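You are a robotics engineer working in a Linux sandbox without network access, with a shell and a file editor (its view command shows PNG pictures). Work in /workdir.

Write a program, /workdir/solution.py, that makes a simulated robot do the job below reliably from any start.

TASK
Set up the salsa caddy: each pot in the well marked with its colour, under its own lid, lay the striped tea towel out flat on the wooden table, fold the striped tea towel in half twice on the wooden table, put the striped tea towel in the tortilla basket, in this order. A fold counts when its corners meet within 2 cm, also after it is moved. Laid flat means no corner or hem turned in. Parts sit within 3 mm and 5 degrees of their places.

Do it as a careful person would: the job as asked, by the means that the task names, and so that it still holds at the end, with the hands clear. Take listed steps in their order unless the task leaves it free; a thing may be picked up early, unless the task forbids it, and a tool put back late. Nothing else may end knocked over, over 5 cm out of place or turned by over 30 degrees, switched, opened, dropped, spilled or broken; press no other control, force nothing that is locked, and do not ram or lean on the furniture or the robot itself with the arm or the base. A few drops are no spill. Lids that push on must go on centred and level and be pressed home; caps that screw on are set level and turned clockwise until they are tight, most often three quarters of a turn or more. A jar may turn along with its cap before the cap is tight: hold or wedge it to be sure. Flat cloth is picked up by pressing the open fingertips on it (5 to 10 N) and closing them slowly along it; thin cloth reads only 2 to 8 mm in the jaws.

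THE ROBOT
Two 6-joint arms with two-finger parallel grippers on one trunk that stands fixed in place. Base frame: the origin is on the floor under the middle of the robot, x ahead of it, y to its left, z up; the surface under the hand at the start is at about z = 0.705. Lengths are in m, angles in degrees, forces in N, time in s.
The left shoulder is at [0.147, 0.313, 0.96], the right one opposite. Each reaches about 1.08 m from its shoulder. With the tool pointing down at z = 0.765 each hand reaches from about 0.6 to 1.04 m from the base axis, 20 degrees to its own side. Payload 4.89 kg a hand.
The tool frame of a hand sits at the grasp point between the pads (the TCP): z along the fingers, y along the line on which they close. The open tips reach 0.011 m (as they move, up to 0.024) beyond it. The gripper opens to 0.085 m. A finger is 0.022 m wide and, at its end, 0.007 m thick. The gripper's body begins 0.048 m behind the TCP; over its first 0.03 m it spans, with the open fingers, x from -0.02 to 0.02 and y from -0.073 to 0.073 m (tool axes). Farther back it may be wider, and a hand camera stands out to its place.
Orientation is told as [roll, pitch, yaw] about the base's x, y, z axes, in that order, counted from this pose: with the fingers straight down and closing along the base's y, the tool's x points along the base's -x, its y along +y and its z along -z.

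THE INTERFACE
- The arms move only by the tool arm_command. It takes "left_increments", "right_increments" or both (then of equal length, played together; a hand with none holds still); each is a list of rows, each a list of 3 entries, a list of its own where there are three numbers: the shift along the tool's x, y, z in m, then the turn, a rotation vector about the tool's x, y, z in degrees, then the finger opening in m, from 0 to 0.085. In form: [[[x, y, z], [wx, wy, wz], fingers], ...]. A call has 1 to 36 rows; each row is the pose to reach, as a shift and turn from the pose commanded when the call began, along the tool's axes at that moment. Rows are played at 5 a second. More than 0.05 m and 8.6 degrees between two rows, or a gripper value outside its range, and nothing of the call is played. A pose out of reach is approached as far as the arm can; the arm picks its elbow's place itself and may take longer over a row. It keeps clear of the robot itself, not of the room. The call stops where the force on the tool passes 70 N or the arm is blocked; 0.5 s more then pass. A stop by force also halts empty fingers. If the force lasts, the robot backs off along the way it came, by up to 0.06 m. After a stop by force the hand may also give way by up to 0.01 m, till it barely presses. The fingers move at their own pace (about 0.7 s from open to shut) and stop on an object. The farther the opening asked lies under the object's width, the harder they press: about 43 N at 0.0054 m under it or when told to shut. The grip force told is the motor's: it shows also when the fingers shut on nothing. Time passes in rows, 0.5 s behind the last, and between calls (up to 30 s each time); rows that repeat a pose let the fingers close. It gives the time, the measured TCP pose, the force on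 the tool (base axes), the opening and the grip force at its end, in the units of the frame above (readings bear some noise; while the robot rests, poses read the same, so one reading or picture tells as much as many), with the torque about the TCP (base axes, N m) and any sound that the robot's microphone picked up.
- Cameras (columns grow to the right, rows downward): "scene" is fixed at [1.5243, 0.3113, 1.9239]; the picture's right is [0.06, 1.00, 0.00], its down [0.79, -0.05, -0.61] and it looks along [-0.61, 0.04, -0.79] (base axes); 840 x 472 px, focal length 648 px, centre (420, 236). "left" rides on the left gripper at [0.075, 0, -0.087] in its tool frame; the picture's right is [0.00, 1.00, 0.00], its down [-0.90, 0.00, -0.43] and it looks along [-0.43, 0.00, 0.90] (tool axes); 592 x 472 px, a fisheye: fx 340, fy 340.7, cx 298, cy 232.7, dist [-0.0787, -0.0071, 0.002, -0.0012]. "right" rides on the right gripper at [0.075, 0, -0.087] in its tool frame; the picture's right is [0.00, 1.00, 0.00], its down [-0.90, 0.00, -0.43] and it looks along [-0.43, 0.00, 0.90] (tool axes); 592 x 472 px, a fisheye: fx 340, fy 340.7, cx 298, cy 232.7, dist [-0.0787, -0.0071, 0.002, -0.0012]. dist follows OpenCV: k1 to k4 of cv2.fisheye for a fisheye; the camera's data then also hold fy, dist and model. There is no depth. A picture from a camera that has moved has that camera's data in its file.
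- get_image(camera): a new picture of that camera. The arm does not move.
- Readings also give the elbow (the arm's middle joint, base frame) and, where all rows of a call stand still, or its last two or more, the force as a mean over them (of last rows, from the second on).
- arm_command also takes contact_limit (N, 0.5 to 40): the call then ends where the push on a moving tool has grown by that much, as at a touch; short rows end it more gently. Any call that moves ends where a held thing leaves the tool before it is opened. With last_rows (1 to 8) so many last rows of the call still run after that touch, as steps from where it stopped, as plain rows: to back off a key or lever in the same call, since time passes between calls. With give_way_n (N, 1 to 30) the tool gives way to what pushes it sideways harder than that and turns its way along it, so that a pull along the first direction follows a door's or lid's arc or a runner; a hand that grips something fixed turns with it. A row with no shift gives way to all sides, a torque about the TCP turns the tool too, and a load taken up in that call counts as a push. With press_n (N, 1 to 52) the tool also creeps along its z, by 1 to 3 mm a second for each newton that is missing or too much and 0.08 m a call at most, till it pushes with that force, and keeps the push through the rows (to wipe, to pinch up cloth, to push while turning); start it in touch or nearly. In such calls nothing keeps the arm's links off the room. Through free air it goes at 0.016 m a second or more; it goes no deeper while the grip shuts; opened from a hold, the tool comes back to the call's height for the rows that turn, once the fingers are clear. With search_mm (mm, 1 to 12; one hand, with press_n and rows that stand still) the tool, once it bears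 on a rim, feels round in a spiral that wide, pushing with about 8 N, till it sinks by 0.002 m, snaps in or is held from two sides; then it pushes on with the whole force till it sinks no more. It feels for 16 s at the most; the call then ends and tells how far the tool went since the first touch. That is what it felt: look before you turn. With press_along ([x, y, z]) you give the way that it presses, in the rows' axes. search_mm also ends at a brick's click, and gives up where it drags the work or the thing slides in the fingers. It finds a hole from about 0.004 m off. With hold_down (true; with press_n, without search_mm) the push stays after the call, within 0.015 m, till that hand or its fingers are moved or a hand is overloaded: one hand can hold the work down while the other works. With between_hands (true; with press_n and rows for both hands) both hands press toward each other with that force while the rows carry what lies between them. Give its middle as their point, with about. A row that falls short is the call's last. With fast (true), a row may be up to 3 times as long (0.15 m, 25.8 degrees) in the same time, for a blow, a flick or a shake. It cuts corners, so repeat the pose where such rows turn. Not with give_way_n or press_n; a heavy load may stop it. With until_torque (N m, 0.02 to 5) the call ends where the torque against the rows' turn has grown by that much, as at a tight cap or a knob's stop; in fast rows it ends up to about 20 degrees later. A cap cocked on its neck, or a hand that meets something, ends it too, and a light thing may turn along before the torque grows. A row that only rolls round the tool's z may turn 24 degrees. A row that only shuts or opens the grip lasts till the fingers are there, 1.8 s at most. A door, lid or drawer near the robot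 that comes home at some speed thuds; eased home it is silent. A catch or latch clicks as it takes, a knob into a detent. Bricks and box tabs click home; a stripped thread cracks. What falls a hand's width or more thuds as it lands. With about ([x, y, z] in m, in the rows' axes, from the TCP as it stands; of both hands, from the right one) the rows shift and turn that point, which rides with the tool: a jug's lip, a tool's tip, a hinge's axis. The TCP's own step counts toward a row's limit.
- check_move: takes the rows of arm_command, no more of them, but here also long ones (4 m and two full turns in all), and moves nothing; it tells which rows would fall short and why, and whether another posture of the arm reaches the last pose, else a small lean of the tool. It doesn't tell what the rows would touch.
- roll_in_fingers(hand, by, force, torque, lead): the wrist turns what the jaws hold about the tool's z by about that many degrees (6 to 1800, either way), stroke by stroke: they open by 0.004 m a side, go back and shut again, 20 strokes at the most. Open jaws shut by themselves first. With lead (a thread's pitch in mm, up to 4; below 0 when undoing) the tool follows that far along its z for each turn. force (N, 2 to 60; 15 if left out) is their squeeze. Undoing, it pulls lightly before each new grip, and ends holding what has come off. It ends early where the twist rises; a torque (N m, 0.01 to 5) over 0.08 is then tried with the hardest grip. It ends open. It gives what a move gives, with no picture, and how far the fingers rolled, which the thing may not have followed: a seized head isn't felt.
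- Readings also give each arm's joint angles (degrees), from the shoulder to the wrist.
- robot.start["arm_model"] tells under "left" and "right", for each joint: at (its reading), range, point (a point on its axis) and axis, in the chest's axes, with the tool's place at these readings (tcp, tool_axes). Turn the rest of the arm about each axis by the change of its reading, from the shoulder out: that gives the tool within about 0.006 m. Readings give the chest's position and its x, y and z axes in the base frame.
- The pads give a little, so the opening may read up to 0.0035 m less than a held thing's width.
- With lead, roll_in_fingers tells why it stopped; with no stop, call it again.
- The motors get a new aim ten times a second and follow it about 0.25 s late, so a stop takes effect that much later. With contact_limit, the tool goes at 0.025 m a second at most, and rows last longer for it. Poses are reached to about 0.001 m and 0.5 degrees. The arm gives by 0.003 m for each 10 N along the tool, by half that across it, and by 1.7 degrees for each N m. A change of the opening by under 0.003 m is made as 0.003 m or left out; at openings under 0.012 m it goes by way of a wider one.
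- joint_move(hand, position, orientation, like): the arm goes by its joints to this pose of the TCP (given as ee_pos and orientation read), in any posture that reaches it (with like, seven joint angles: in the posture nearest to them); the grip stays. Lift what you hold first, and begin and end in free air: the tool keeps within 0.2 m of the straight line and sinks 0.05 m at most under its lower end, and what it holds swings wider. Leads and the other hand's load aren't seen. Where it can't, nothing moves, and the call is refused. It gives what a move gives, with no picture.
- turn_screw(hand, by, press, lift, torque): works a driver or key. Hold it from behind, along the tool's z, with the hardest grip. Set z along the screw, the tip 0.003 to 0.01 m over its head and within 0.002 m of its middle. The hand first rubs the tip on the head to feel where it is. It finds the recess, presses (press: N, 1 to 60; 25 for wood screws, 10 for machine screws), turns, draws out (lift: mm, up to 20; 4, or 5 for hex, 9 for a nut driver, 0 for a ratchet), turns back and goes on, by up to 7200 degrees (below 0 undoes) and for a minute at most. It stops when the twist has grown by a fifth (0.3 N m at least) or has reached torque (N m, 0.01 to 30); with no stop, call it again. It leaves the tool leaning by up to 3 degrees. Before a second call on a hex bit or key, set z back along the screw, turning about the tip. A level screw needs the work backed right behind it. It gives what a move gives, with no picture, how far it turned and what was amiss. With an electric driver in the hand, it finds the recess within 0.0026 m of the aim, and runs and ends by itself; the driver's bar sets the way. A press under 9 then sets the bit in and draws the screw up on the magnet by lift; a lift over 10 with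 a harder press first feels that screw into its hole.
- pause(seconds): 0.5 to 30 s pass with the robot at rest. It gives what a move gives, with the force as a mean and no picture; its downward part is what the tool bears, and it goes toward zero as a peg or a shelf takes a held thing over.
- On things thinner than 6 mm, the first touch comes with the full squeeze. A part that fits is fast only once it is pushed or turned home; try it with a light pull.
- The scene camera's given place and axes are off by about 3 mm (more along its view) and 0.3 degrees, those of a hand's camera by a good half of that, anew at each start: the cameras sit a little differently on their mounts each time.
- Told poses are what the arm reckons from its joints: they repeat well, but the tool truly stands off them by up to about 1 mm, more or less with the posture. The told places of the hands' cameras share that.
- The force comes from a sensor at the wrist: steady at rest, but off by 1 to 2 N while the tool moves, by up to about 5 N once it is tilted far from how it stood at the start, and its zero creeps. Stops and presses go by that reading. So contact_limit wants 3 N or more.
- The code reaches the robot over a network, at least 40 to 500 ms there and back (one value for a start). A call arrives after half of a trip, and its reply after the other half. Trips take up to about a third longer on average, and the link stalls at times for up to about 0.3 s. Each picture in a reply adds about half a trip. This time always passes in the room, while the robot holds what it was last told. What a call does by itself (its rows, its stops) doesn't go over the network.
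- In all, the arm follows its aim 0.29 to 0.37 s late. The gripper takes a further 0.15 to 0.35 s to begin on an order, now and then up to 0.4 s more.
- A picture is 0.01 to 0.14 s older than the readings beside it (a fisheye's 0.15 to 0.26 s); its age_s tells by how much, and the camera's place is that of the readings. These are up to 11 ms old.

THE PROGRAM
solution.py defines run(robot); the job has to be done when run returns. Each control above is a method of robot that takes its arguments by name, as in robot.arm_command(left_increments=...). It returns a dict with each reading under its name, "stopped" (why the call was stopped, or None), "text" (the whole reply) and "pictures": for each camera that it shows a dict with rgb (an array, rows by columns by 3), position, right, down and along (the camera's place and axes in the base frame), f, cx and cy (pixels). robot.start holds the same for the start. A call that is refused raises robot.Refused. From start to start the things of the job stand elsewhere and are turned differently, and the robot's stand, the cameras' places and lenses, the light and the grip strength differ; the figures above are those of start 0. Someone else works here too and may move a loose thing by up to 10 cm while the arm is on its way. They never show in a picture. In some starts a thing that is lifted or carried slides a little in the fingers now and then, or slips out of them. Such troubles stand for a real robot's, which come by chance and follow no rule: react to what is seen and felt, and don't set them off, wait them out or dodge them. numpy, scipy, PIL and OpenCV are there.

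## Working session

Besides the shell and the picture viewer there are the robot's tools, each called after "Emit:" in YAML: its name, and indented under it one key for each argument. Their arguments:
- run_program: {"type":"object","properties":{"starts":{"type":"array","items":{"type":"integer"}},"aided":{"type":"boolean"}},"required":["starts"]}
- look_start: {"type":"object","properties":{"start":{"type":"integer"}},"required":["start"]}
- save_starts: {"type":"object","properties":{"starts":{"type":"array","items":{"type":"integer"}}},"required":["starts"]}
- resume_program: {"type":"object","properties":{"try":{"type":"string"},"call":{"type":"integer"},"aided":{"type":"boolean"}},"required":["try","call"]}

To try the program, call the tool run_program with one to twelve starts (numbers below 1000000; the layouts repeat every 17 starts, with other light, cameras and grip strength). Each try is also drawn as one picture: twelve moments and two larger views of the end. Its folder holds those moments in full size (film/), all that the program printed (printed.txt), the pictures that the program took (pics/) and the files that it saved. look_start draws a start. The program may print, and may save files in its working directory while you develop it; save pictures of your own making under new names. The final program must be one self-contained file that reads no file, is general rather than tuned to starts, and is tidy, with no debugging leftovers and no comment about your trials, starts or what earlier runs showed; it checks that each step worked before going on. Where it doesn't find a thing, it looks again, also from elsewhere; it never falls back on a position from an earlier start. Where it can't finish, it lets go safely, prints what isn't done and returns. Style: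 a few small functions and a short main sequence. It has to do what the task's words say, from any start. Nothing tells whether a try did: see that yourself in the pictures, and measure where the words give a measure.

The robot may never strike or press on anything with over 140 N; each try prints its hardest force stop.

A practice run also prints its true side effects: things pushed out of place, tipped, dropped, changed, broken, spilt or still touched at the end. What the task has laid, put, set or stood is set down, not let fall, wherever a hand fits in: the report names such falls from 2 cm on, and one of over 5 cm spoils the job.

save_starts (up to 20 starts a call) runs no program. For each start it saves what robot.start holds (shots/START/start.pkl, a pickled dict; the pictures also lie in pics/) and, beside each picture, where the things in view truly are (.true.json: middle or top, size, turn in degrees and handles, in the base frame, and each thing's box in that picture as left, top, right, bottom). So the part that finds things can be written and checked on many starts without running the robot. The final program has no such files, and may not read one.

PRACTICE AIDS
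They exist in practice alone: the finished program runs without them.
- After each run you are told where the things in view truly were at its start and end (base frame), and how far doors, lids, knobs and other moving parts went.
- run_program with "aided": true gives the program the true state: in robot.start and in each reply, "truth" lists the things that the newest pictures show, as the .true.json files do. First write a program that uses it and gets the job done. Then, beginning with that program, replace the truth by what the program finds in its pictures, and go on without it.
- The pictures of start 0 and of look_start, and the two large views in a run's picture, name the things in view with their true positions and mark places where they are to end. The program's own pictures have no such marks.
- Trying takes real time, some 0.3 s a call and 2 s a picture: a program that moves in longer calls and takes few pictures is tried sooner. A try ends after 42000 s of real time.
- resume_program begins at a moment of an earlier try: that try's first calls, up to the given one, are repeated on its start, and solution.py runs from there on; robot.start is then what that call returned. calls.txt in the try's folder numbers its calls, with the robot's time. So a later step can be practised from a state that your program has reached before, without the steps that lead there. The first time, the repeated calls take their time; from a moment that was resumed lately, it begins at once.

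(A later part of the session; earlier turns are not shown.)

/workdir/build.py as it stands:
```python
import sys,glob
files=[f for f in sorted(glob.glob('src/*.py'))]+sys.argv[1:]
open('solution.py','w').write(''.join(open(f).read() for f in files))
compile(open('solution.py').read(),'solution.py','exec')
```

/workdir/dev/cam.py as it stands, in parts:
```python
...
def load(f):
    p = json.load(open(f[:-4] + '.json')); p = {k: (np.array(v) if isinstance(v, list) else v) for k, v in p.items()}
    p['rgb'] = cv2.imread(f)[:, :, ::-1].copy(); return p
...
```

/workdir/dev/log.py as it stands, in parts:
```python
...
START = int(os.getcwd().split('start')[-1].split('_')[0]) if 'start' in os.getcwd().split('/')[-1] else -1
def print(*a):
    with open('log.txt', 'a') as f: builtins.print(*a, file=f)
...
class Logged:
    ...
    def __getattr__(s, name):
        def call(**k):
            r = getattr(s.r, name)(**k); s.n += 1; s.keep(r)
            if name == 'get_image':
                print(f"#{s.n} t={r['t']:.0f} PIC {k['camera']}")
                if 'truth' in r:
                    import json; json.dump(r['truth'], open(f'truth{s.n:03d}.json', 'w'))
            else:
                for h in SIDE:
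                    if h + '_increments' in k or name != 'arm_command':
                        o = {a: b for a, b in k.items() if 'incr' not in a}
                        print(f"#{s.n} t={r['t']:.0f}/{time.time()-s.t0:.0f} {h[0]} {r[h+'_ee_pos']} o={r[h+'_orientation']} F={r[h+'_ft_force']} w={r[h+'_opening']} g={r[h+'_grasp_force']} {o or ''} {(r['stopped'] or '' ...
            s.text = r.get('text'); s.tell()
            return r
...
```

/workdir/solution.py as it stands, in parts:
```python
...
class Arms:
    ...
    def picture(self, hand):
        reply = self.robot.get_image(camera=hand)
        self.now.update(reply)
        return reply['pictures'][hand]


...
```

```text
truly, at the end (base frame, m): salsa pot middle [0.668, 0.537, 0.738], turned 88.0 degrees; salsa lid middle [0.574, 0.394, 0.726], turned -50.0 degrees; salsa pot middle [0.686, 0.415, 0.738], turned -78.0 degrees; salsa lid middle [0.568, 0.658, 0.726], turned 167.0 degrees; salsa pot middle [0.668, 0.665, 0.736], turned 127.0 degrees; salsa lid middle [0.57, 0.539, 0.728], turned -133.0 degrees; striped tea towel middle [0.519, 0.18, 0.73], its own corners [[0.504, 0.141, 0.706], [0.494, 0.3, 0.706], [0.535, 0.242, 0.706], [0.531, 0.019, 0.706]], 22% lying open; wooden table top [0.686, -0.136, 0.705], turned 0.0 degrees; tortilla basket top [0.79, 0.19, 0.709], turned -87.0 degrees; coffee mill crank middle [0.69, -0.337, 0.903], turned to 0.0 degrees (shut 0.0, open 360.0); teal gym shorts middle [0.47, -0.283, 0.74], its own corners (two of the hem, then the upper outer ends) [[0.519, -0.294, 0.706], [0.514, -0.177, 0.706], [0.403, -0.164, 0.71], [0.38, -0.312, 0.707]], the middle of its top edge [0.449, -0.206, 0.706], 18% lying open; coffee mill middle [0.69, -0.27, 0.788], turned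 -90.0 degrees; coffee mill drawer middle [0.668, -0.27, 0.737], slid to 0.0 (shut 0.0, open 0.075); salsa caddy middle [0.467, 0.52, 0.717], turned -90.0 degrees
truly, parts that move: coffee mill crank turns from 0 (shut) to 360 (open) degrees: 0 at the start, 0 to 0 on the way, 0 at the end; coffee mill drawer slides from 0 (shut) to 75 (open) mm: 0 at the start, 0 to 0 on the way, 0 at the end
Traceback (most recent call last):
  File "solution.py", line 247, in run
    a.move({L: [To([.525, .45, 1.15], 0, OPEN)], 'right': [To([.45, -.25, 1.1], 0)]}); a.picture(L)
                                                                                       ~~~~~~~~~^^^
  File "solution.py", line 209, in picture
    reply = self.robot.get_image(camera=hand)
  File "solution.py", line 232, in call
    print(f"#{s.n} t={r['t']:.0f} PIC {k['camera']}")
                      ~^^^^^
KeyError: 't'

start 8: the program crashed; ended at 2 s after 2 calls; force stops 0; side effects: none; picture: runs/006_start8/film.png
truly, at the start (base frame, m): salsa pot middle [0.685, 0.623, 0.738], turned 18.0 degrees; salsa lid middle [0.602, 0.464, 0.728], turned 112.0 degrees; salsa pot middle [0.713, 0.458, 0.738], turned -118.0 degrees; salsa lid middle [0.589, 0.666, 0.728], turned -90.0 degrees; salsa pot middle [0.696, 0.7, 0.738], turned 4.0 degrees; salsa lid middle [0.589, 0.58, 0.728], turned -90.0 degrees; striped tea towel middle [0.604, 0.187, 0.729], its own corners [[0.586, 0.158, 0.706], [0.581, 0.313, 0.706], [0.641, 0.274, 0.706], [0.611, 0.032, 0.706]], 20% lying open; wooden table top [0.686, -0.087, 0.705], turned 0.0 degrees; tortilla basket top [0.802, 0.242, 0.709], turned -81.0 degrees; salsa caddy middle [0.467, 0.57, 0.717], turned -90.0 degrees; coffee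 mill crank middle [0.69, -0.287, 0.903], turned to 0.0 degrees (shut 0.0, open 360.0); salsa pot board middle [0.637, 0.58, 0.709], turned -90.0 degrees; coffee mill middle [0.69, -0.22, 0.788], turned -90.0 degrees; teal gym shorts middle [0.47, -0.233, 0.74], its own corners (two of the hem, then the upper outer ends) [[0.519, -0.244, 0.706], [0.514, -0.127, 0.706], [0.403, -0.114, 0.71], [0.38, -0.262, 0.707]], the middle of its top edge [0.449, -0.156, 0.706], 18% lying open; coffee mill drawer middle [0.668, -0.22, 0.737], slid to 0.0 (shut 0.0, open 0.075); coffee pad middle [0.8, -0.125, 0.723], turned 0.0 degrees
truly, at the end (base frame, m): salsa pot middle [0.685, 0.623, 0.738], turned 18.0 degrees; salsa lid middle [0.602, 0.464, 0.728], turned 112.0 degrees; salsa pot middle [0.713, 0.458, 0.738], turned -118.0 degrees; salsa lid middle [0.589, 0.666, 0.728], turned -90.0 degrees; salsa pot middle [0.696, 0.7, 0.738], turned 4.0 degrees; salsa lid middle [0.589, 0.58, 0.728], turned -90.0 degrees; striped tea towel middle [0.604, 0.187, 0.729], its own corners [[0.586, 0.158, 0.706], [0.581, 0.313, 0.706], [0.641, 0.274, 0.706], [0.611, 0.032, 0.706]], 20% lying open; wooden table top [0.686, -0.087, 0.705], turned 0.0 degrees; tortilla basket top [0.802, 0.242, 0.709], turned -81.0 degrees; coffee mill crank middle [0.69, -0.287, 0.903], turned to 0.0 degrees (shut 0.0, open 360.0); teal gym shorts middle [0.47, -0.233, 0.74], its own corners (two of the hem, then the upper outer ends) [[0.519, -0.244, 0.706], [0.514, -0.127, 0.706], [0.403, -0.114, 0.71], [0.38, -0.262, 0.707]], the middle of its top edge [0.449, -0.156, 0.706], 18% lying open; coffee mill middle [0.69, -0.22, 0.788], turned -90.0 degrees; coffee mill drawer middle [0.668, -0.22, 0.737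], slid to 0.0 (shut 0.0, open 0.075); mug middle [0.644, -0.381, 0.751], turned 150.0 degrees
truly, parts that move: coffee mill crank turns from 0 (shut) to 360 (open) degrees: 0 at the start, 0 to 0 on the way, 0 at the end; coffee mill drawer slides from 0 (shut) to 75 (open) mm: 0 at the start, 0 to 0 on the way, 0 at the end
Traceback (most recent call last):
  File "solution.py", line 247, in run
    a.move({L: [To([.525, .45, 1.15], 0, OPEN)], 'right': [To([.45, -.25, 1.1], 0)]}); a.picture(L)
                                                                                       ~~~~~~~~~^^^
  File "solution.py", line 209, in picture
    reply = self.robot.get_image(camera=hand)
  File "solution.py", line 232, in call
    print(f"#{s.n} t={r['t']:.0f} PIC {k['camera']}")
                      ~^^^^^
KeyError: 't'

start 10: the program crashed; ended at 3 s after 2 calls; force stops 0; side effects: none; picture: runs/006_start10/film.png
truly, at the start (base frame, m): salsa pot middle [0.84, 0.526, 0.738], turned -90.0 degrees; salsa lid middle [0.757, 0.396, 0.727], turned 8.0 degrees; salsa pot middle [0.877, 0.407, 0.738], turned -101.0 degrees; salsa lid middle [0.749, 0.641, 0.728], turned -177.0 degrees; salsa pot middle [0.84, 0.612, 0.738], turned -90.0 degrees; salsa lid middle [0.742, 0.552, 0.728], turned 23.0 degrees; striped tea towel middle [0.686, 0.158, 0.734], its own corners [[0.671, 0.12, 0.706], [0.642, 0.256, 0.706], [0.699, 0.236, 0.706], [0.69, 0.01, 0.706]], 21% lying open; wooden table top [0.836, -0.136, 0.705], turned 0.0 degrees; tortilla basket top [0.941, 0.186, 0.709], turned -94.0 degrees; salsa caddy middle [0.617, 0.52, 0.717], turned -90.0 degrees; teal gym shorts middle [0.62, -0.283, 0.74], its own corners (two of the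 hem, then the upper outer ends) [[0.669, -0.294, 0.706], [0.664, -0.177, 0.706], [0.553, -0.164, 0.71], [0.53, -0.312, 0.707]], the middle of its top edge [0.599, -0.206, 0.706], 18% lying open; coffee mill crank middle [0.84, -0.337, 0.903], turned to 0.0 degrees (shut 0.0, open 360.0); coffee mill middle [0.84, -0.27, 0.788], turned -90.0 degrees; coffee mill drawer middle [0.818, -0.27, 0.737], slid to 0.0 (shut 0.0, open 0.075); coffee pad middle [0.95, -0.175, 0.723], turned 0.0 degrees; salsa pot board middle [0.792, 0.526, 0.709], turned -90.0 degrees
truly, at the end (base frame, m): salsa pot middle [0.84, 0.526, 0.738], turned -90.0 degrees; salsa lid middle [0.757, 0.396, 0.727], turned 8.0 degrees; salsa pot middle [0.877, 0.407, 0.738], turned -101.0 degrees; salsa lid middle [0.749, 0.641, 0.728], turned -177.0 degrees; salsa pot middle [0.84, 0.612, 0.738], turned -90.0 degrees; salsa lid middle [0.742, 0.552, 0.728], turned 23.0 degrees; striped tea towel middle [0.686, 0.158, 0.734], its own corners [[0.671, 0.12, 0.706], [0.642, 0.256, 0.706], [0.699, 0.236, 0.706], [0.69, 0.01, 0.706]], 21% lying open; wooden table top [0.836, -0.136, 0.705], turned 0.0 degrees; tortilla basket top [0.941, 0.186, 0.709], turned -94.0 degrees; teal gym shorts middle [0.62, -0.283, 0.74], its own corners (two of the hem, then the upper outer ends) [[0.669, -0.294, 0.706], [0.664, -0.177, 0.706], [0.553, -0.164, 0.71], [0.53, -0.312, 0.707]], the middle of its top edge [0.599, -0.206, 0.706], 18% lying open; coffee mill crank middle [0.84, -0.337, 0.903], turned to 0.0 degrees (shut 0.0, open 360.0); salsa caddy middle [0.617, 0.52, 0.717], turned -90.0 degrees
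truly, parts that move: coffee mill crank turns from 0 (shut) to 360 (open) degrees: 0 at the start, 0 to 0 on the way, 0 at the end; coffee mill drawer slides from 0 (shut) to 75 (open) mm: 0 at the start, 0 to 0 on the way, 0 at the end
Traceback (most recent call last):
  File "solution.py", line 247, in run
    a.move({L: [To([.525, .45, 1.15], 0, OPEN)], 'right': [To([.45, -.25, 1.1], 0)]}); a.picture(L)
                                                                                       ~~~~~~~~~^^^
  File "solution.py", line 209, in picture
    reply = self.robot.get_image(camera=hand)
  File "solution.py", line 232, in call
    print(f"#{s.n} t={r['t']:.0f} PIC {k['camera']}")
                      ~^^^^^
KeyError: 't'

start 11: the program crashed; ended at 3 s after 2 calls; force stops 0; side effects: none; picture: runs/006_start11/film.png
truly, at the start (base frame, m): salsa pot middle [0.735, 0.58, 0.738], turned -90.0 degrees; salsa lid middle [0.624, 0.459, 0.728], turned -40.0 degrees; salsa pot middle [0.766, 0.445, 0.735], turned 34.0 degrees; salsa lid middle [0.621, 0.712, 0.726], turned -20.0 degrees; salsa pot middle [0.726, 0.699, 0.738], turned -149.0 degrees; salsa lid middle [0.639, 0.58, 0.728], turned -90.0 degrees; striped tea towel middle [0.569, 0.256, 0.729], its own corners [[0.554, 0.218, 0.706], [0.563, 0.37, 0.706], [0.601, 0.304, 0.706], [0.604, 0.1, 0.706]], 22% lying open; wooden table top [0.736, -0.087, 0.705], turned 0.0 degrees; tortilla basket top [0.876, 0.24, 0.709], turned -90.0 degrees; coffee mill crank middle [0.74, -0.287, 0.903], turned to 0.0 degrees (shut 0.0, open 360.0); salsa caddy middle [0.517, 0.57, 0.717], turned -90.0 degrees; teal gym shorts middle [0.52, -0.233, 0.74], its own corners (two of the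 hem, then the upper outer ends) [[0.569, -0.244, 0.706], [0.564, -0.127, 0.706], [0.453, -0.114, 0.71], [0.43, -0.262, 0.707]], the middle of its top edge [0.499, -0.156, 0.706], 18% lying open; coffee mill middle [0.74, -0.22, 0.788], turned -90.0 degrees; coffee mill drawer middle [0.718, -0.22, 0.737], slid to 0.0 (shut 0.0, open 0.075); coffee pad middle [0.85, -0.125, 0.723], turned 0.0 degrees
truly, at the end (base frame, m): salsa pot middle [0.735, 0.58, 0.738], turned -90.0 degrees; salsa lid middle [0.624, 0.459, 0.728], turned -40.0 degrees; salsa pot middle [0.766, 0.445, 0.735], turned 34.0 degrees; salsa lid middle [0.621, 0.712, 0.726], turned -20.0 degrees; salsa pot middle [0.726, 0.699, 0.738], turned -149.0 degrees; salsa lid middle [0.639, 0.58, 0.728], turned -90.0 degrees; striped tea towel middle [0.569, 0.256, 0.729], its own corners [[0.554, 0.218, 0.706], [0.563, 0.37, 0.706], [0.601, 0.304, 0.706], [0.604, 0.1, 0.706]], 22% lying open; wooden table top [0.736, -0.087, 0.705], turned 0.0 degrees; tortilla basket top [0.876, 0.24, 0.709], turned -90.0 degrees; coffee mill crank middle [0.74, -0.287, 0.903], turned to 0.0 degrees (shut 0.0, open 360.0); teal gym shorts middle [0.52, -0.233, 0.74], its own corners (two of the hem, then the upper outer ends) [[0.569, -0.244, 0.706], [0.564, -0.127, 0.706], [0.453, -0.114, 0.71], [0.43, -0.262, 0.707]], the middle of its top edge [0.499, -0.156, 0.706], 18% lying open; salsa caddy middle [0.517, 0.57, 0.717], turned -90.0 degrees
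truly, parts that move: coffee mill crank turns from 0 (shut) to 360 (open) degrees: 0 at the start, 0 to 0 on the way, 0 at the end; coffee mill drawer slides from 0 (shut) to 75 (open) mm: 0 at the start, 0 to 0 on the way, 0 at the end
Traceback (most recent call last):
  File "solution.py", line 247, in run
    a.move({L: [To([.525, .45, 1.15], 0, OPEN)], 'right': [To([.45, -.25, 1.1], 0)]}); a.picture(L)
                                                                                       ~~~~~~~~~^^^
  File "solution.py", line 209, in picture
    reply = self.robot.get_image(camera=hand)
  File "solution.py", line 232, in call
    print(f"#{s.n} t={r['t']:.0f} PIC {k['camera']}")
                      ~^^^^^
KeyError: 't'

start 13: the program crashed; ended at 3 s after 2 calls; force stops 0; side effects: none; picture: runs/006_start13/film.png
truly, at the start (base frame, m): salsa pot middle [0.835, 0.58, 0.738], turned -90.0 degrees; salsa lid middle [0.714, 0.475, 0.728], turned 2.0 degrees; salsa pot middle [0.825, 0.442, 0.735], turned -44.0 degrees; salsa lid middle [0.739, 0.666, 0.728], turned -90.0 degrees; salsa pot middle [0.819, 0.721, 0.734], turned -65.0 degrees; salsa lid middle [0.739, 0.58, 0.728], turned -90.0 degrees; striped tea towel middle [0.678, 0.178, 0.731], its own corners [[0.668, 0.144, 0.706], [0.683, 0.3, 0.706], [0.707, 0.261, 0.723], [0.707, 0.021, 0.706]], 21% lying open; wooden table top [0.836, -0.087, 0.705], turned 0.0 degrees; tortilla basket top [0.938, 0.233, 0.709], turned -98.0 degrees; teal gym shorts middle [0.62, -0.233, 0.74], its own corners (two of the hem, then the upper outer ends) [[0.669, -0.244, 0.706], [0.664, -0.127, 0.706], [0.553, -0.114, 0.71], [0.53, -0.262, 0.707]], the middle of its top edge [0.599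, -0.156, 0.706], 18% lying open; coffee mill crank middle [0.84, -0.287, 0.903], turned to 0.0 degrees (shut 0.0, open 360.0); salsa caddy middle [0.617, 0.57, 0.717], turned -90.0 degrees; coffee mill drawer middle [0.818, -0.22, 0.737], slid to 0.0 (shut 0.0, open 0.075); coffee mill middle [0.84, -0.22, 0.788], turned -90.0 degrees; salsa pot board middle [0.787, 0.58, 0.709], turned -90.0 degrees; coffee pad middle [0.95, -0.125, 0.723], turned 0.0 degrees
truly, at the end (base frame, m): salsa pot middle [0.835, 0.58, 0.738], turned -90.0 degrees; salsa lid middle [0.714, 0.475, 0.728], turned 2.0 degrees; salsa pot middle [0.825, 0.442, 0.735], turned -44.0 degrees; salsa lid middle [0.739, 0.666, 0.728], turned -90.0 degrees; salsa pot middle [0.819, 0.721, 0.734], turned -65.0 degrees; salsa lid middle [0.739, 0.58, 0.728], turned -90.0 degrees; striped tea towel middle [0.678, 0.178, 0.731], its own corners [[0.668, 0.144, 0.706], [0.683, 0.3, 0.706], [0.707, 0.261, 0.723], [0.707, 0.021, 0.706]], 21% lying open; wooden table top [0.836, -0.087, 0.705], turned 0.0 degrees; tortilla basket top [0.938, 0.233, 0.709], turned -98.0 degrees; teal gym shorts middle [0.62, -0.233, 0.74], its own corners (two of the hem, then the upper outer ends) [[0.669, -0.244, 0.706], [0.664, -0.127, 0.706], [0.553, -0.114, 0.71], [0.53, -0.262, 0.707]], the middle of its top edge [0.599, -0.156, 0.706], 18% lying open; coffee mill crank middle [0.84, -0.287, 0.903], turned to 0.0 degrees (shut 0.0, open 360.0)
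truly, parts that move: coffee mill crank turns from 0 (shut) to 360 (open) degrees: 0 at the start, 0 to 0 on the way, 0 at the end; coffee mill drawer slides from 0 (shut) to 75 (open) mm: 0 at the start, 0 to 0 on the way, 0 at the end
Traceback (most recent call last):
  File "solution.py", line 247, in run
    a.move({L: [To([.525, .45, 1.15], 0, OPEN)], 'right': [To([.45, -.25, 1.1], 0)]}); a.picture(L)
                                                                                       ~~~~~~~~~^^^
  File "solution.py", line 209, in picture
    reply = self.robot.get_image(camera=hand)
  File "solution.py", line 232, in call
    print(f"#{s.n} t={r['t']:.0f} PIC {k['camera']}")
                      ~^^^^^
KeyError: 't'

start 14: the program crashed; ended at 4 s after 2 calls; force stops 0; side effects: none; picture: runs/006_start14/film.png
truly, at the start (base frame, m): salsa pot middle [0.785, 0.63, 0.738], turned -90.0 degrees; salsa lid middle [0.689, 0.544, 0.728], turned -90.0 degrees; salsa pot middle [0.764, 0.553, 0.738], turned 26.0 degrees; salsa lid middle [0.718, 0.761, 0.726], turned -48.0 degrees; salsa pot middle [0.803, 0.765, 0.735], turned -173.0 degrees; salsa lid middle [0.689, 0.63, 0.728], turned -90.0 degrees; striped tea towel middle [0.624, 0.237, 0.73], its own corners [[0.64, 0.226, 0.706], [0.582, 0.36, 0.706], [0.641, 0.321, 0.706], [0.636, 0.078, 0.706]], 22% lying open; wooden table top [0.786, -0.036, 0.705], turned 0.0 degrees; tortilla basket top [0.924, 0.313, 0.709], turned -102.0 degrees; teal gym shorts middle [0.57, -0.183, 0.74], its own corners (two of the hem, then the upper outer ends) [[0.619, -0.194, 0.706], [0.614, -0.077, 0.706], [0.503, -0.064, 0.71], [0.48, -0.212, 0.707]], the middle of its top edge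 [0.549, -0.106, 0.706], 18% lying open; coffee mill crank middle [0.79, -0.237, 0.903], turned to 0.0 degrees (shut 0.0, open 360.0); coffee mill drawer middle [0.768, -0.17, 0.737], slid to 0.0 (shut 0.0, open 0.075); coffee mill middle [0.79, -0.17, 0.788], turned -90.0 degrees; salsa caddy middle [0.567, 0.62, 0.717], turned -90.0 degrees; coffee pad middle [0.9, -0.075, 0.723], turned 0.0 degrees
truly, at the end (base frame, m): salsa pot middle [0.785, 0.63, 0.738], turned -90.0 degrees; salsa lid middle [0.689, 0.544, 0.728], turned -90.0 degrees; salsa pot middle [0.764, 0.553, 0.738], turned 26.0 degrees; salsa lid middle [0.718, 0.761, 0.726], turned -48.0 degrees; salsa pot middle [0.803, 0.765, 0.735], turned -173.0 degrees; salsa lid middle [0.689, 0.63, 0.728], turned -90.0 degrees; striped tea towel middle [0.624, 0.237, 0.73], its own corners [[0.64, 0.226, 0.706], [0.582, 0.36, 0.706], [0.641, 0.321, 0.706], [0.636, 0.078, 0.706]], 22% lying open; wooden table top [0.786, -0.036, 0.705], turned 0.0 degrees; tortilla basket top [0.924, 0.313, 0.709], turned -102.0 degrees; teal gym shorts middle [0.57, -0.183, 0.74], its own corners (two of the hem, then the upper outer ends) [[0.619, -0.194, 0.706], [0.614, -0.077, 0.706], [0.503, -0.064, 0.71], [0.48, -0.212, 0.707]], the middle of its top edge [0.549, -0.106, 0.706], 18% lying open; coffee mill crank middle [0.79, -0.237, 0.903], turned to 0.0 degrees (shut 0.0, open 360.0)
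truly, parts that move: coffee mill crank turns from 0 (shut) to 360 (open) degrees: 0 at the start, 0 to 0 on the way, 0 at the end; coffee mill drawer slides from 0 (shut) to 75 (open) mm: 0 at the start, 0 to 0 on the way, 0 at the end
Traceback (most recent call last):
  File "solution.py", line 247, in run
    a.move({L: [To([.525, .45, 1.15], 0, OPEN)], 'right': [To([.45, -.25, 1.1], 0)]}); a.picture(L)
                                                                                       ~~~~~~~~~^^^
  File "solution.py", line 209, in picture
    reply = self.robot.get_image(camera=hand)
  File "solution.py", line 232, in call
    print(f"#{s.n} t={r['t']:.0f} PIC {k['camera']}")
                      ~^^^^^
KeyError: 't'

start 7: the program crashed; ended at 3 s after 2 calls; force stops 0; side effects: none; picture: runs/006_start7/film.png
truly, at the start (base frame, m): salsa pot middle [0.735, 0.63, 0.738], turned -90.0 degrees; salsa lid middle [0.677, 0.514, 0.728], turned 101.0 degrees; salsa pot middle [0.757, 0.524, 0.738], turned -99.0 degrees; salsa lid middle [0.65, 0.721, 0.728], turned -100.0 degrees; salsa pot middle [0.734, 0.727, 0.738], turned 57.0 degrees; salsa lid middle [0.619, 0.637, 0.728], turned -12.0 degrees; striped tea towel middle [0.596, 0.256, 0.73], its own corners [[0.599, 0.232, 0.706], [0.556, 0.372, 0.706], [0.637, 0.335, 0.706], [0.606, 0.098, 0.706]], 21% lying open; wooden table top [0.736, -0.036, 0.705], turned 0.0 degrees; tortilla basket top [0.828, 0.291, 0.709], turned -82.0 degrees; salsa caddy middle [0.517, 0.62, 0.717], turned -90.0 degrees; teal gym shorts middle [0.52, -0.183, 0.74], its own corners (two of the hem, then the upper outer ends) [[0.569, -0.194, 0.706], [0.564, -0.077, 0.706], [0.453, -0.064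, 0.71], [0.43, -0.212, 0.707]], the middle of its top edge [0.499, -0.106, 0.706], 18% lying open; coffee mill crank middle [0.74, -0.237, 0.903], turned to 0.0 degrees (shut 0.0, open 360.0); coffee mill middle [0.74, -0.17, 0.788], turned -90.0 degrees; coffee mill drawer middle [0.718, -0.17, 0.737], slid to 0.0 (shut 0.0, open 0.075); coffee pad middle [0.85, -0.075, 0.723], turned 0.0 degrees; coffee pad middle [0.85, -0.075, 0.711], turned 0.0 degrees
truly, at the end (base frame, m): salsa pot middle [0.735, 0.63, 0.738], turned -90.0 degrees; salsa lid middle [0.677, 0.514, 0.728], turned 101.0 degrees; salsa pot middle [0.757, 0.524, 0.738], turned -99.0 degrees; salsa lid middle [0.65, 0.721, 0.728], turned -100.0 degrees; salsa pot middle [0.734, 0.727, 0.738], turned 57.0 degrees; salsa lid middle [0.619, 0.637, 0.728], turned -12.0 degrees; striped tea towel middle [0.596, 0.256, 0.73], its own corners [[0.599, 0.232, 0.706], [0.556, 0.372, 0.706], [0.637, 0.335, 0.706], [0.606, 0.098, 0.706]], 21% lying open; wooden table top [0.736, -0.036, 0.705], turned 0.0 degrees; tortilla basket top [0.828, 0.291, 0.709], turned -82.0 degrees; coffee mill crank middle [0.74, -0.237, 0.903], turned to 0.0 degrees (shut 0.0, open 360.0); teal gym shorts middle [0.52, -0.183, 0.74], its own corners (two of the hem, then the upper outer ends) [[0.569, -0.194, 0.706], [0.564, -0.077, 0.706], [0.453, -0.064, 0.71], [0.43, -0.212, 0.707]], the middle of its top edge [0.499, -0.106, 0.706], 18% lying open; mug middle [0.694, -0.331, 0.751], turned 150.0 degrees
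truly, parts that move: coffee mill crank turns from 0 (shut) to 360 (open) degrees: 0 at the start, 0 to 0 on the way, 0 at the end; coffee mill drawer slides from 0 (shut) to 75 (open) mm: 0 at the start, 0 to 0 on the way, 0 at the end
Traceback (most recent call last):
  File "solution.py", line 247, in run
    a.move({L: [To([.525, .45, 1.15], 0, OPEN)], 'right': [To([.45, -.25, 1.1], 0)]}); a.picture(L)
                                                                                       ~~~~~~~~~^^^
  File "solution.py", line 209, in picture
    reply = self.robot.get_image(camera=hand)
  File "solution.py", line 232, in call
    print(f"#{s.n} t={r['t']:.0f} PIC {k['camera']}")
                      ~^^^^^
KeyError: 't'

start 12: the program crashed; ended at 3 s after 2 calls; force stops 0; side effects: none; picture: runs/006_start12/film.png
truly, at the start (base frame, m): salsa pot middle [0.785, 0.615, 0.738], turned 134.0 degrees; salsa lid middle [0.668, 0.45, 0.726], turned 179.0 degrees; salsa pot middle [0.78, 0.519, 0.738], turned -5.0 degrees; salsa lid middle [0.689, 0.666, 0.728], turned -90.0 degrees; salsa pot middle [0.793, 0.7, 0.738], turned -11.0 degrees; salsa lid middle [0.689, 0.58, 0.728], turned -90.0 degrees; striped tea towel middle [0.6, 0.228, 0.731], its own corners [[0.593, 0.192, 0.706], [0.56, 0.331, 0.706], [0.618, 0.31, 0.706], [0.618, 0.078, 0.706]], 19% lying open; wooden table top [0.786, -0.087, 0.705], turned 0.0 degrees; tortilla basket top [0.889, 0.25, 0.709], turned -84.0 degrees; salsa caddy middle [0.567, 0.57, 0.717], turned -90.0 degrees; teal gym shorts middle [0.57, -0.233, 0.74], its own corners (two of the hem, then the upper outer ends) [[0.619, -0.244, 0.706], [0.614, -0.127, 0.706], [0.503, -0.114, 0.71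], [0.48, -0.262, 0.707]], the middle of its top edge [0.549, -0.156, 0.706], 18% lying open; salsa pot board middle [0.737, 0.58, 0.709], turned -90.0 degrees
truly, at the end (base frame, m): salsa pot middle [0.785, 0.615, 0.738], turned 134.0 degrees; salsa lid middle [0.668, 0.45, 0.726], turned 179.0 degrees; salsa pot middle [0.78, 0.519, 0.738], turned -5.0 degrees; salsa lid middle [0.689, 0.666, 0.728], turned -90.0 degrees; salsa pot middle [0.793, 0.7, 0.738], turned -11.0 degrees; salsa lid middle [0.689, 0.58, 0.728], turned -90.0 degrees; striped tea towel middle [0.6, 0.228, 0.731], its own corners [[0.593, 0.192, 0.706], [0.56, 0.331, 0.706], [0.618, 0.31, 0.706], [0.618, 0.078, 0.706]], 19% lying open; wooden table top [0.786, -0.087, 0.705], turned 0.0 degrees; tortilla basket top [0.889, 0.25, 0.709], turned -84.0 degrees; teal gym shorts middle [0.57, -0.233, 0.74], its own corners (two of the hem, then the upper outer ends) [[0.619, -0.244, 0.706], [0.614, -0.127, 0.706], [0.503, -0.114, 0.71], [0.48, -0.262, 0.707]], the middle of its top edge [0.549, -0.156, 0.706], 18% lying open; coffee mill crank middle [0.79, -0.287, 0.903], turned to 0.0 degrees (shut 0.0, open 360.0)
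truly, parts that move: coffee mill crank turns from 0 (shut) to 360 (open) degrees: 0 at the start, 0 to 0 on the way, 0 at the end
Traceback (most recent call last):
  File "solution.py", line 247, in run
    a.move({L: [To([.525, .45, 1.15], 0, OPEN)], 'right': [To([.45, -.25, 1.1], 0)]}); a.picture(L)
                                                                                       ~~~~~~~~~^^^
  File "solution.py", line 209, in picture
    reply = self.robot.get_image(camera=hand)
  File "solution.py", line 232, in call
    print(f"#{s.n} t={r['t']:.0f} PIC {k['camera']}")
                      ~^^^^^
KeyError: 't'

start 16: the program crashed; ended at 3 s after 2 calls; force stops 0; side effects: none; picture: runs/006_start16/film.png
truly, at the start (base frame, m): salsa pot middle [0.737, 0.487, 0.738], turned -91.0 degrees; salsa lid middle [0.64, 0.403, 0.728], turned -91.0 degrees; salsa pot middle [0.743, 0.392, 0.738], turned -41.0 degrees; salsa lid middle [0.642, 0.575, 0.728], turned -91.0 degrees; salsa pot middle [0.752, 0.628, 0.734], turned -118.0 degrees; salsa lid middle [0.641, 0.489, 0.728], turned -91.0 degrees; striped tea towel middle [0.587, 0.211, 0.731], its own corners [[0.574, 0.172, 0.706], [0.567, 0.314, 0.706], [0.615, 0.276, 0.706], [0.62, 0.043, 0.706]], 21% lying open; wooden table top [0.736, -0.136, 0.705], turned 0.0 degrees; tortilla basket top [0.872, 0.19, 0.709], turned -90.0 degrees; coffee mill crank middle [0.74, -0.337, 0.903], turned to 0.0 degrees (shut 0.0, open 360.0); coffee mill middle [0.74, -0.27, 0.788], turned -90.0 degrees; coffee mill drawer middle [0.718, -0.27, 0.737], slid to 0.0 (shut 0.0, open 0.075); coffee pad middle [0.85, -0.175, 0.723], turned 0.0 degrees; teal gym shorts middle [0.52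, -0.283, 0.74], its own corners (two of the hem, then the upper outer ends) [[0.569, -0.294, 0.706], [0.564, -0.177, 0.706], [0.453, -0.164, 0.71], [0.43, -0.312, 0.707]], the middle of its top edge [0.499, -0.206, 0.706], 18% lying open; coffee pad middle [0.85, -0.175, 0.711], turned 0.0 degrees; salsa caddy middle [0.517, 0.52, 0.717], turned -90.0 degrees
truly, at the end (base frame, m): salsa pot middle [0.737, 0.487, 0.738], turned -91.0 degrees; salsa lid middle [0.64, 0.403, 0.728], turned -91.0 degrees; salsa pot middle [0.743, 0.392, 0.738], turned -41.0 degrees; salsa lid middle [0.642, 0.575, 0.728], turned -91.0 degrees; salsa pot middle [0.752, 0.628, 0.734], turned -118.0 degrees; salsa lid middle [0.641, 0.489, 0.728], turned -91.0 degrees; striped tea towel middle [0.587, 0.211, 0.731], its own corners [[0.574, 0.172, 0.706], [0.567, 0.314, 0.706], [0.615, 0.276, 0.706], [0.62, 0.043, 0.706]], 21% lying open; wooden table top [0.736, -0.136, 0.705], turned 0.0 degrees; tortilla basket top [0.872, 0.19, 0.709], turned -90.0 degrees; coffee mill crank middle [0.74, -0.337, 0.903], turned to 0.0 degrees (shut 0.0, open 360.0); teal gym shorts middle [0.52, -0.283, 0.74], its own corners (two of the hem, then the upper outer ends) [[0.569, -0.294, 0.706], [0.564, -0.177, 0.706], [0.453, -0.164, 0.71], [0.43, -0.312, 0.707]], the middle of its top edge [0.499, -0.206, 0.706], 18% lying open; salsa caddy middle [0.517, 0.52, 0.717], turned -90.0 degrees
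truly, parts that move: coffee mill crank turns from 0 (shut) to 360 (open) degrees: 0 at the start, 0 to 0 on the way, 0 at the end; coffee mill drawer slides from 0 (shut) to 75 (open) mm: 0 at the start, 0 to 0 on the way, 0 at the end
Traceback (most recent call last):
  File "solution.py", line 247, in run
    a.move({L: [To([.525, .45, 1.15], 0, OPEN)], 'right': [To([.45, -.25, 1.1], 0)]}); a.picture(L)
                                                                                       ~~~~~~~~~^^^
  File "solution.py", line 209, in picture
    reply = self.robot.get_image(camera=hand)
  File "solution.py", line 232, in call
    print(f"#{s.n} t={r['t']:.0f} PIC {k['camera']}")
                      ~^^^^^
KeyError: 't'
```

```bash
cd /workdir && sed -i "s/print(f\"#{s.n} t={r\['t'\]:.0f} PIC {k\['camera'\]}\")/print(f\"#{s.n} PIC {k['camera']}\")/" dev/log.py && cat > mock.py <<'E'
"""smoke test: python3 mock.py START  (kinematic mock; pictures are the start's)"""
import pickle,json,sys,os,runpy,numpy as np
from scipy.spatial.transform import Rotation as Rot
sys.path.insert(0,'/workdir/dev'); import kin
n=int(sys.argv[1]); S=pickle.load(open(f'/workdir/shots/{n}/start.pkl','rb')); T=json.load(open(f'/workdir/shots/{n}/pics/000_scene.true.json'))['things']
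D=np.diag([-1.,1,-1])
class R:
    class Refused(Exception): pass
    def __init__(s):
        s.start=dict(S,truth=T); s.t=0; s.p={h:(np.array(S[h+'_ee_pos']),kin.ori(*S[h+'_orientation']),.085) for h in('left','right')}; s.q={h:None for h in s.p}
    def reply(s):
        r=dict(t=s.t,stopped=None,text='',truth=T)
        for h,(p,A,g) in s.p.items():
            r.update({h+'_ee_pos':p.round(4).tolist(),h+'_orientation':Rot.from_matrix(A@D).as_euler('xyz',degrees=True).round(1).tolist(),h+'_ft_force':[0,0,0],h+'_mean force':[0,0,0],h+'_moment':[0,0,0],h+'_opening':round(max(g,.002),4),h+'_grasp_force':0})
        return r
    def arm_command(s,**k):
        L={len(v) for a,v in k.items() if 'incr' in a}; assert len(L)==1 and 1<=min(L)<=36,L
        json.dumps(k)
        for h in s.p:
            if h+'_increments' in k:
                p0,A0,_=s.p[h]; a,B=np.zeros(3),np.eye(3)
                for d,w,g in k[h+'_increments']:
                    W=Rot.from_rotvec(w,degrees=True).as_matrix(); assert np.linalg.norm(d-a)<=.05 and np.degrees(Rot.from_matrix(B.T@W).magnitude())<=8.6 and 0<=g<=.085,(d,a,w,g); a,B=np.array(d),W
                s.p[h]=(p0+A0@a,A0@B,g); s.q[h],e=kin.ik(h,s.p[h][0],s.p[h][1],s.q[h])
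                if e>.002: print('UNREACHABLE',h,s.p[h][0].round(3),round(e,3),s.q[h].round())
        s.t+=.2*min(L)+.5; return s.reply()
    def pause(s,seconds): s.t+=seconds; return s.reply()
    def get_image(s,camera): return dict(pictures={camera:S['pictures'][camera]},truth=T,text='',stopped=None)
os.makedirs(f'/tmp/mock_start{n}',exist_ok=True); os.chdir(f'/tmp/mock_start{n}'); open('log.txt','w')
r=R(); runpy.run_path('/workdir/solution.py')['run'](r); print('ok, t',round(r.t))
E
python3 build.py dev/log.py dev/e6.py; python3 mock.py 1; python3 mock.py 5; python3 mock.py 0
```

```text
ok, t 93
ok, t 95
ok, t 90
```

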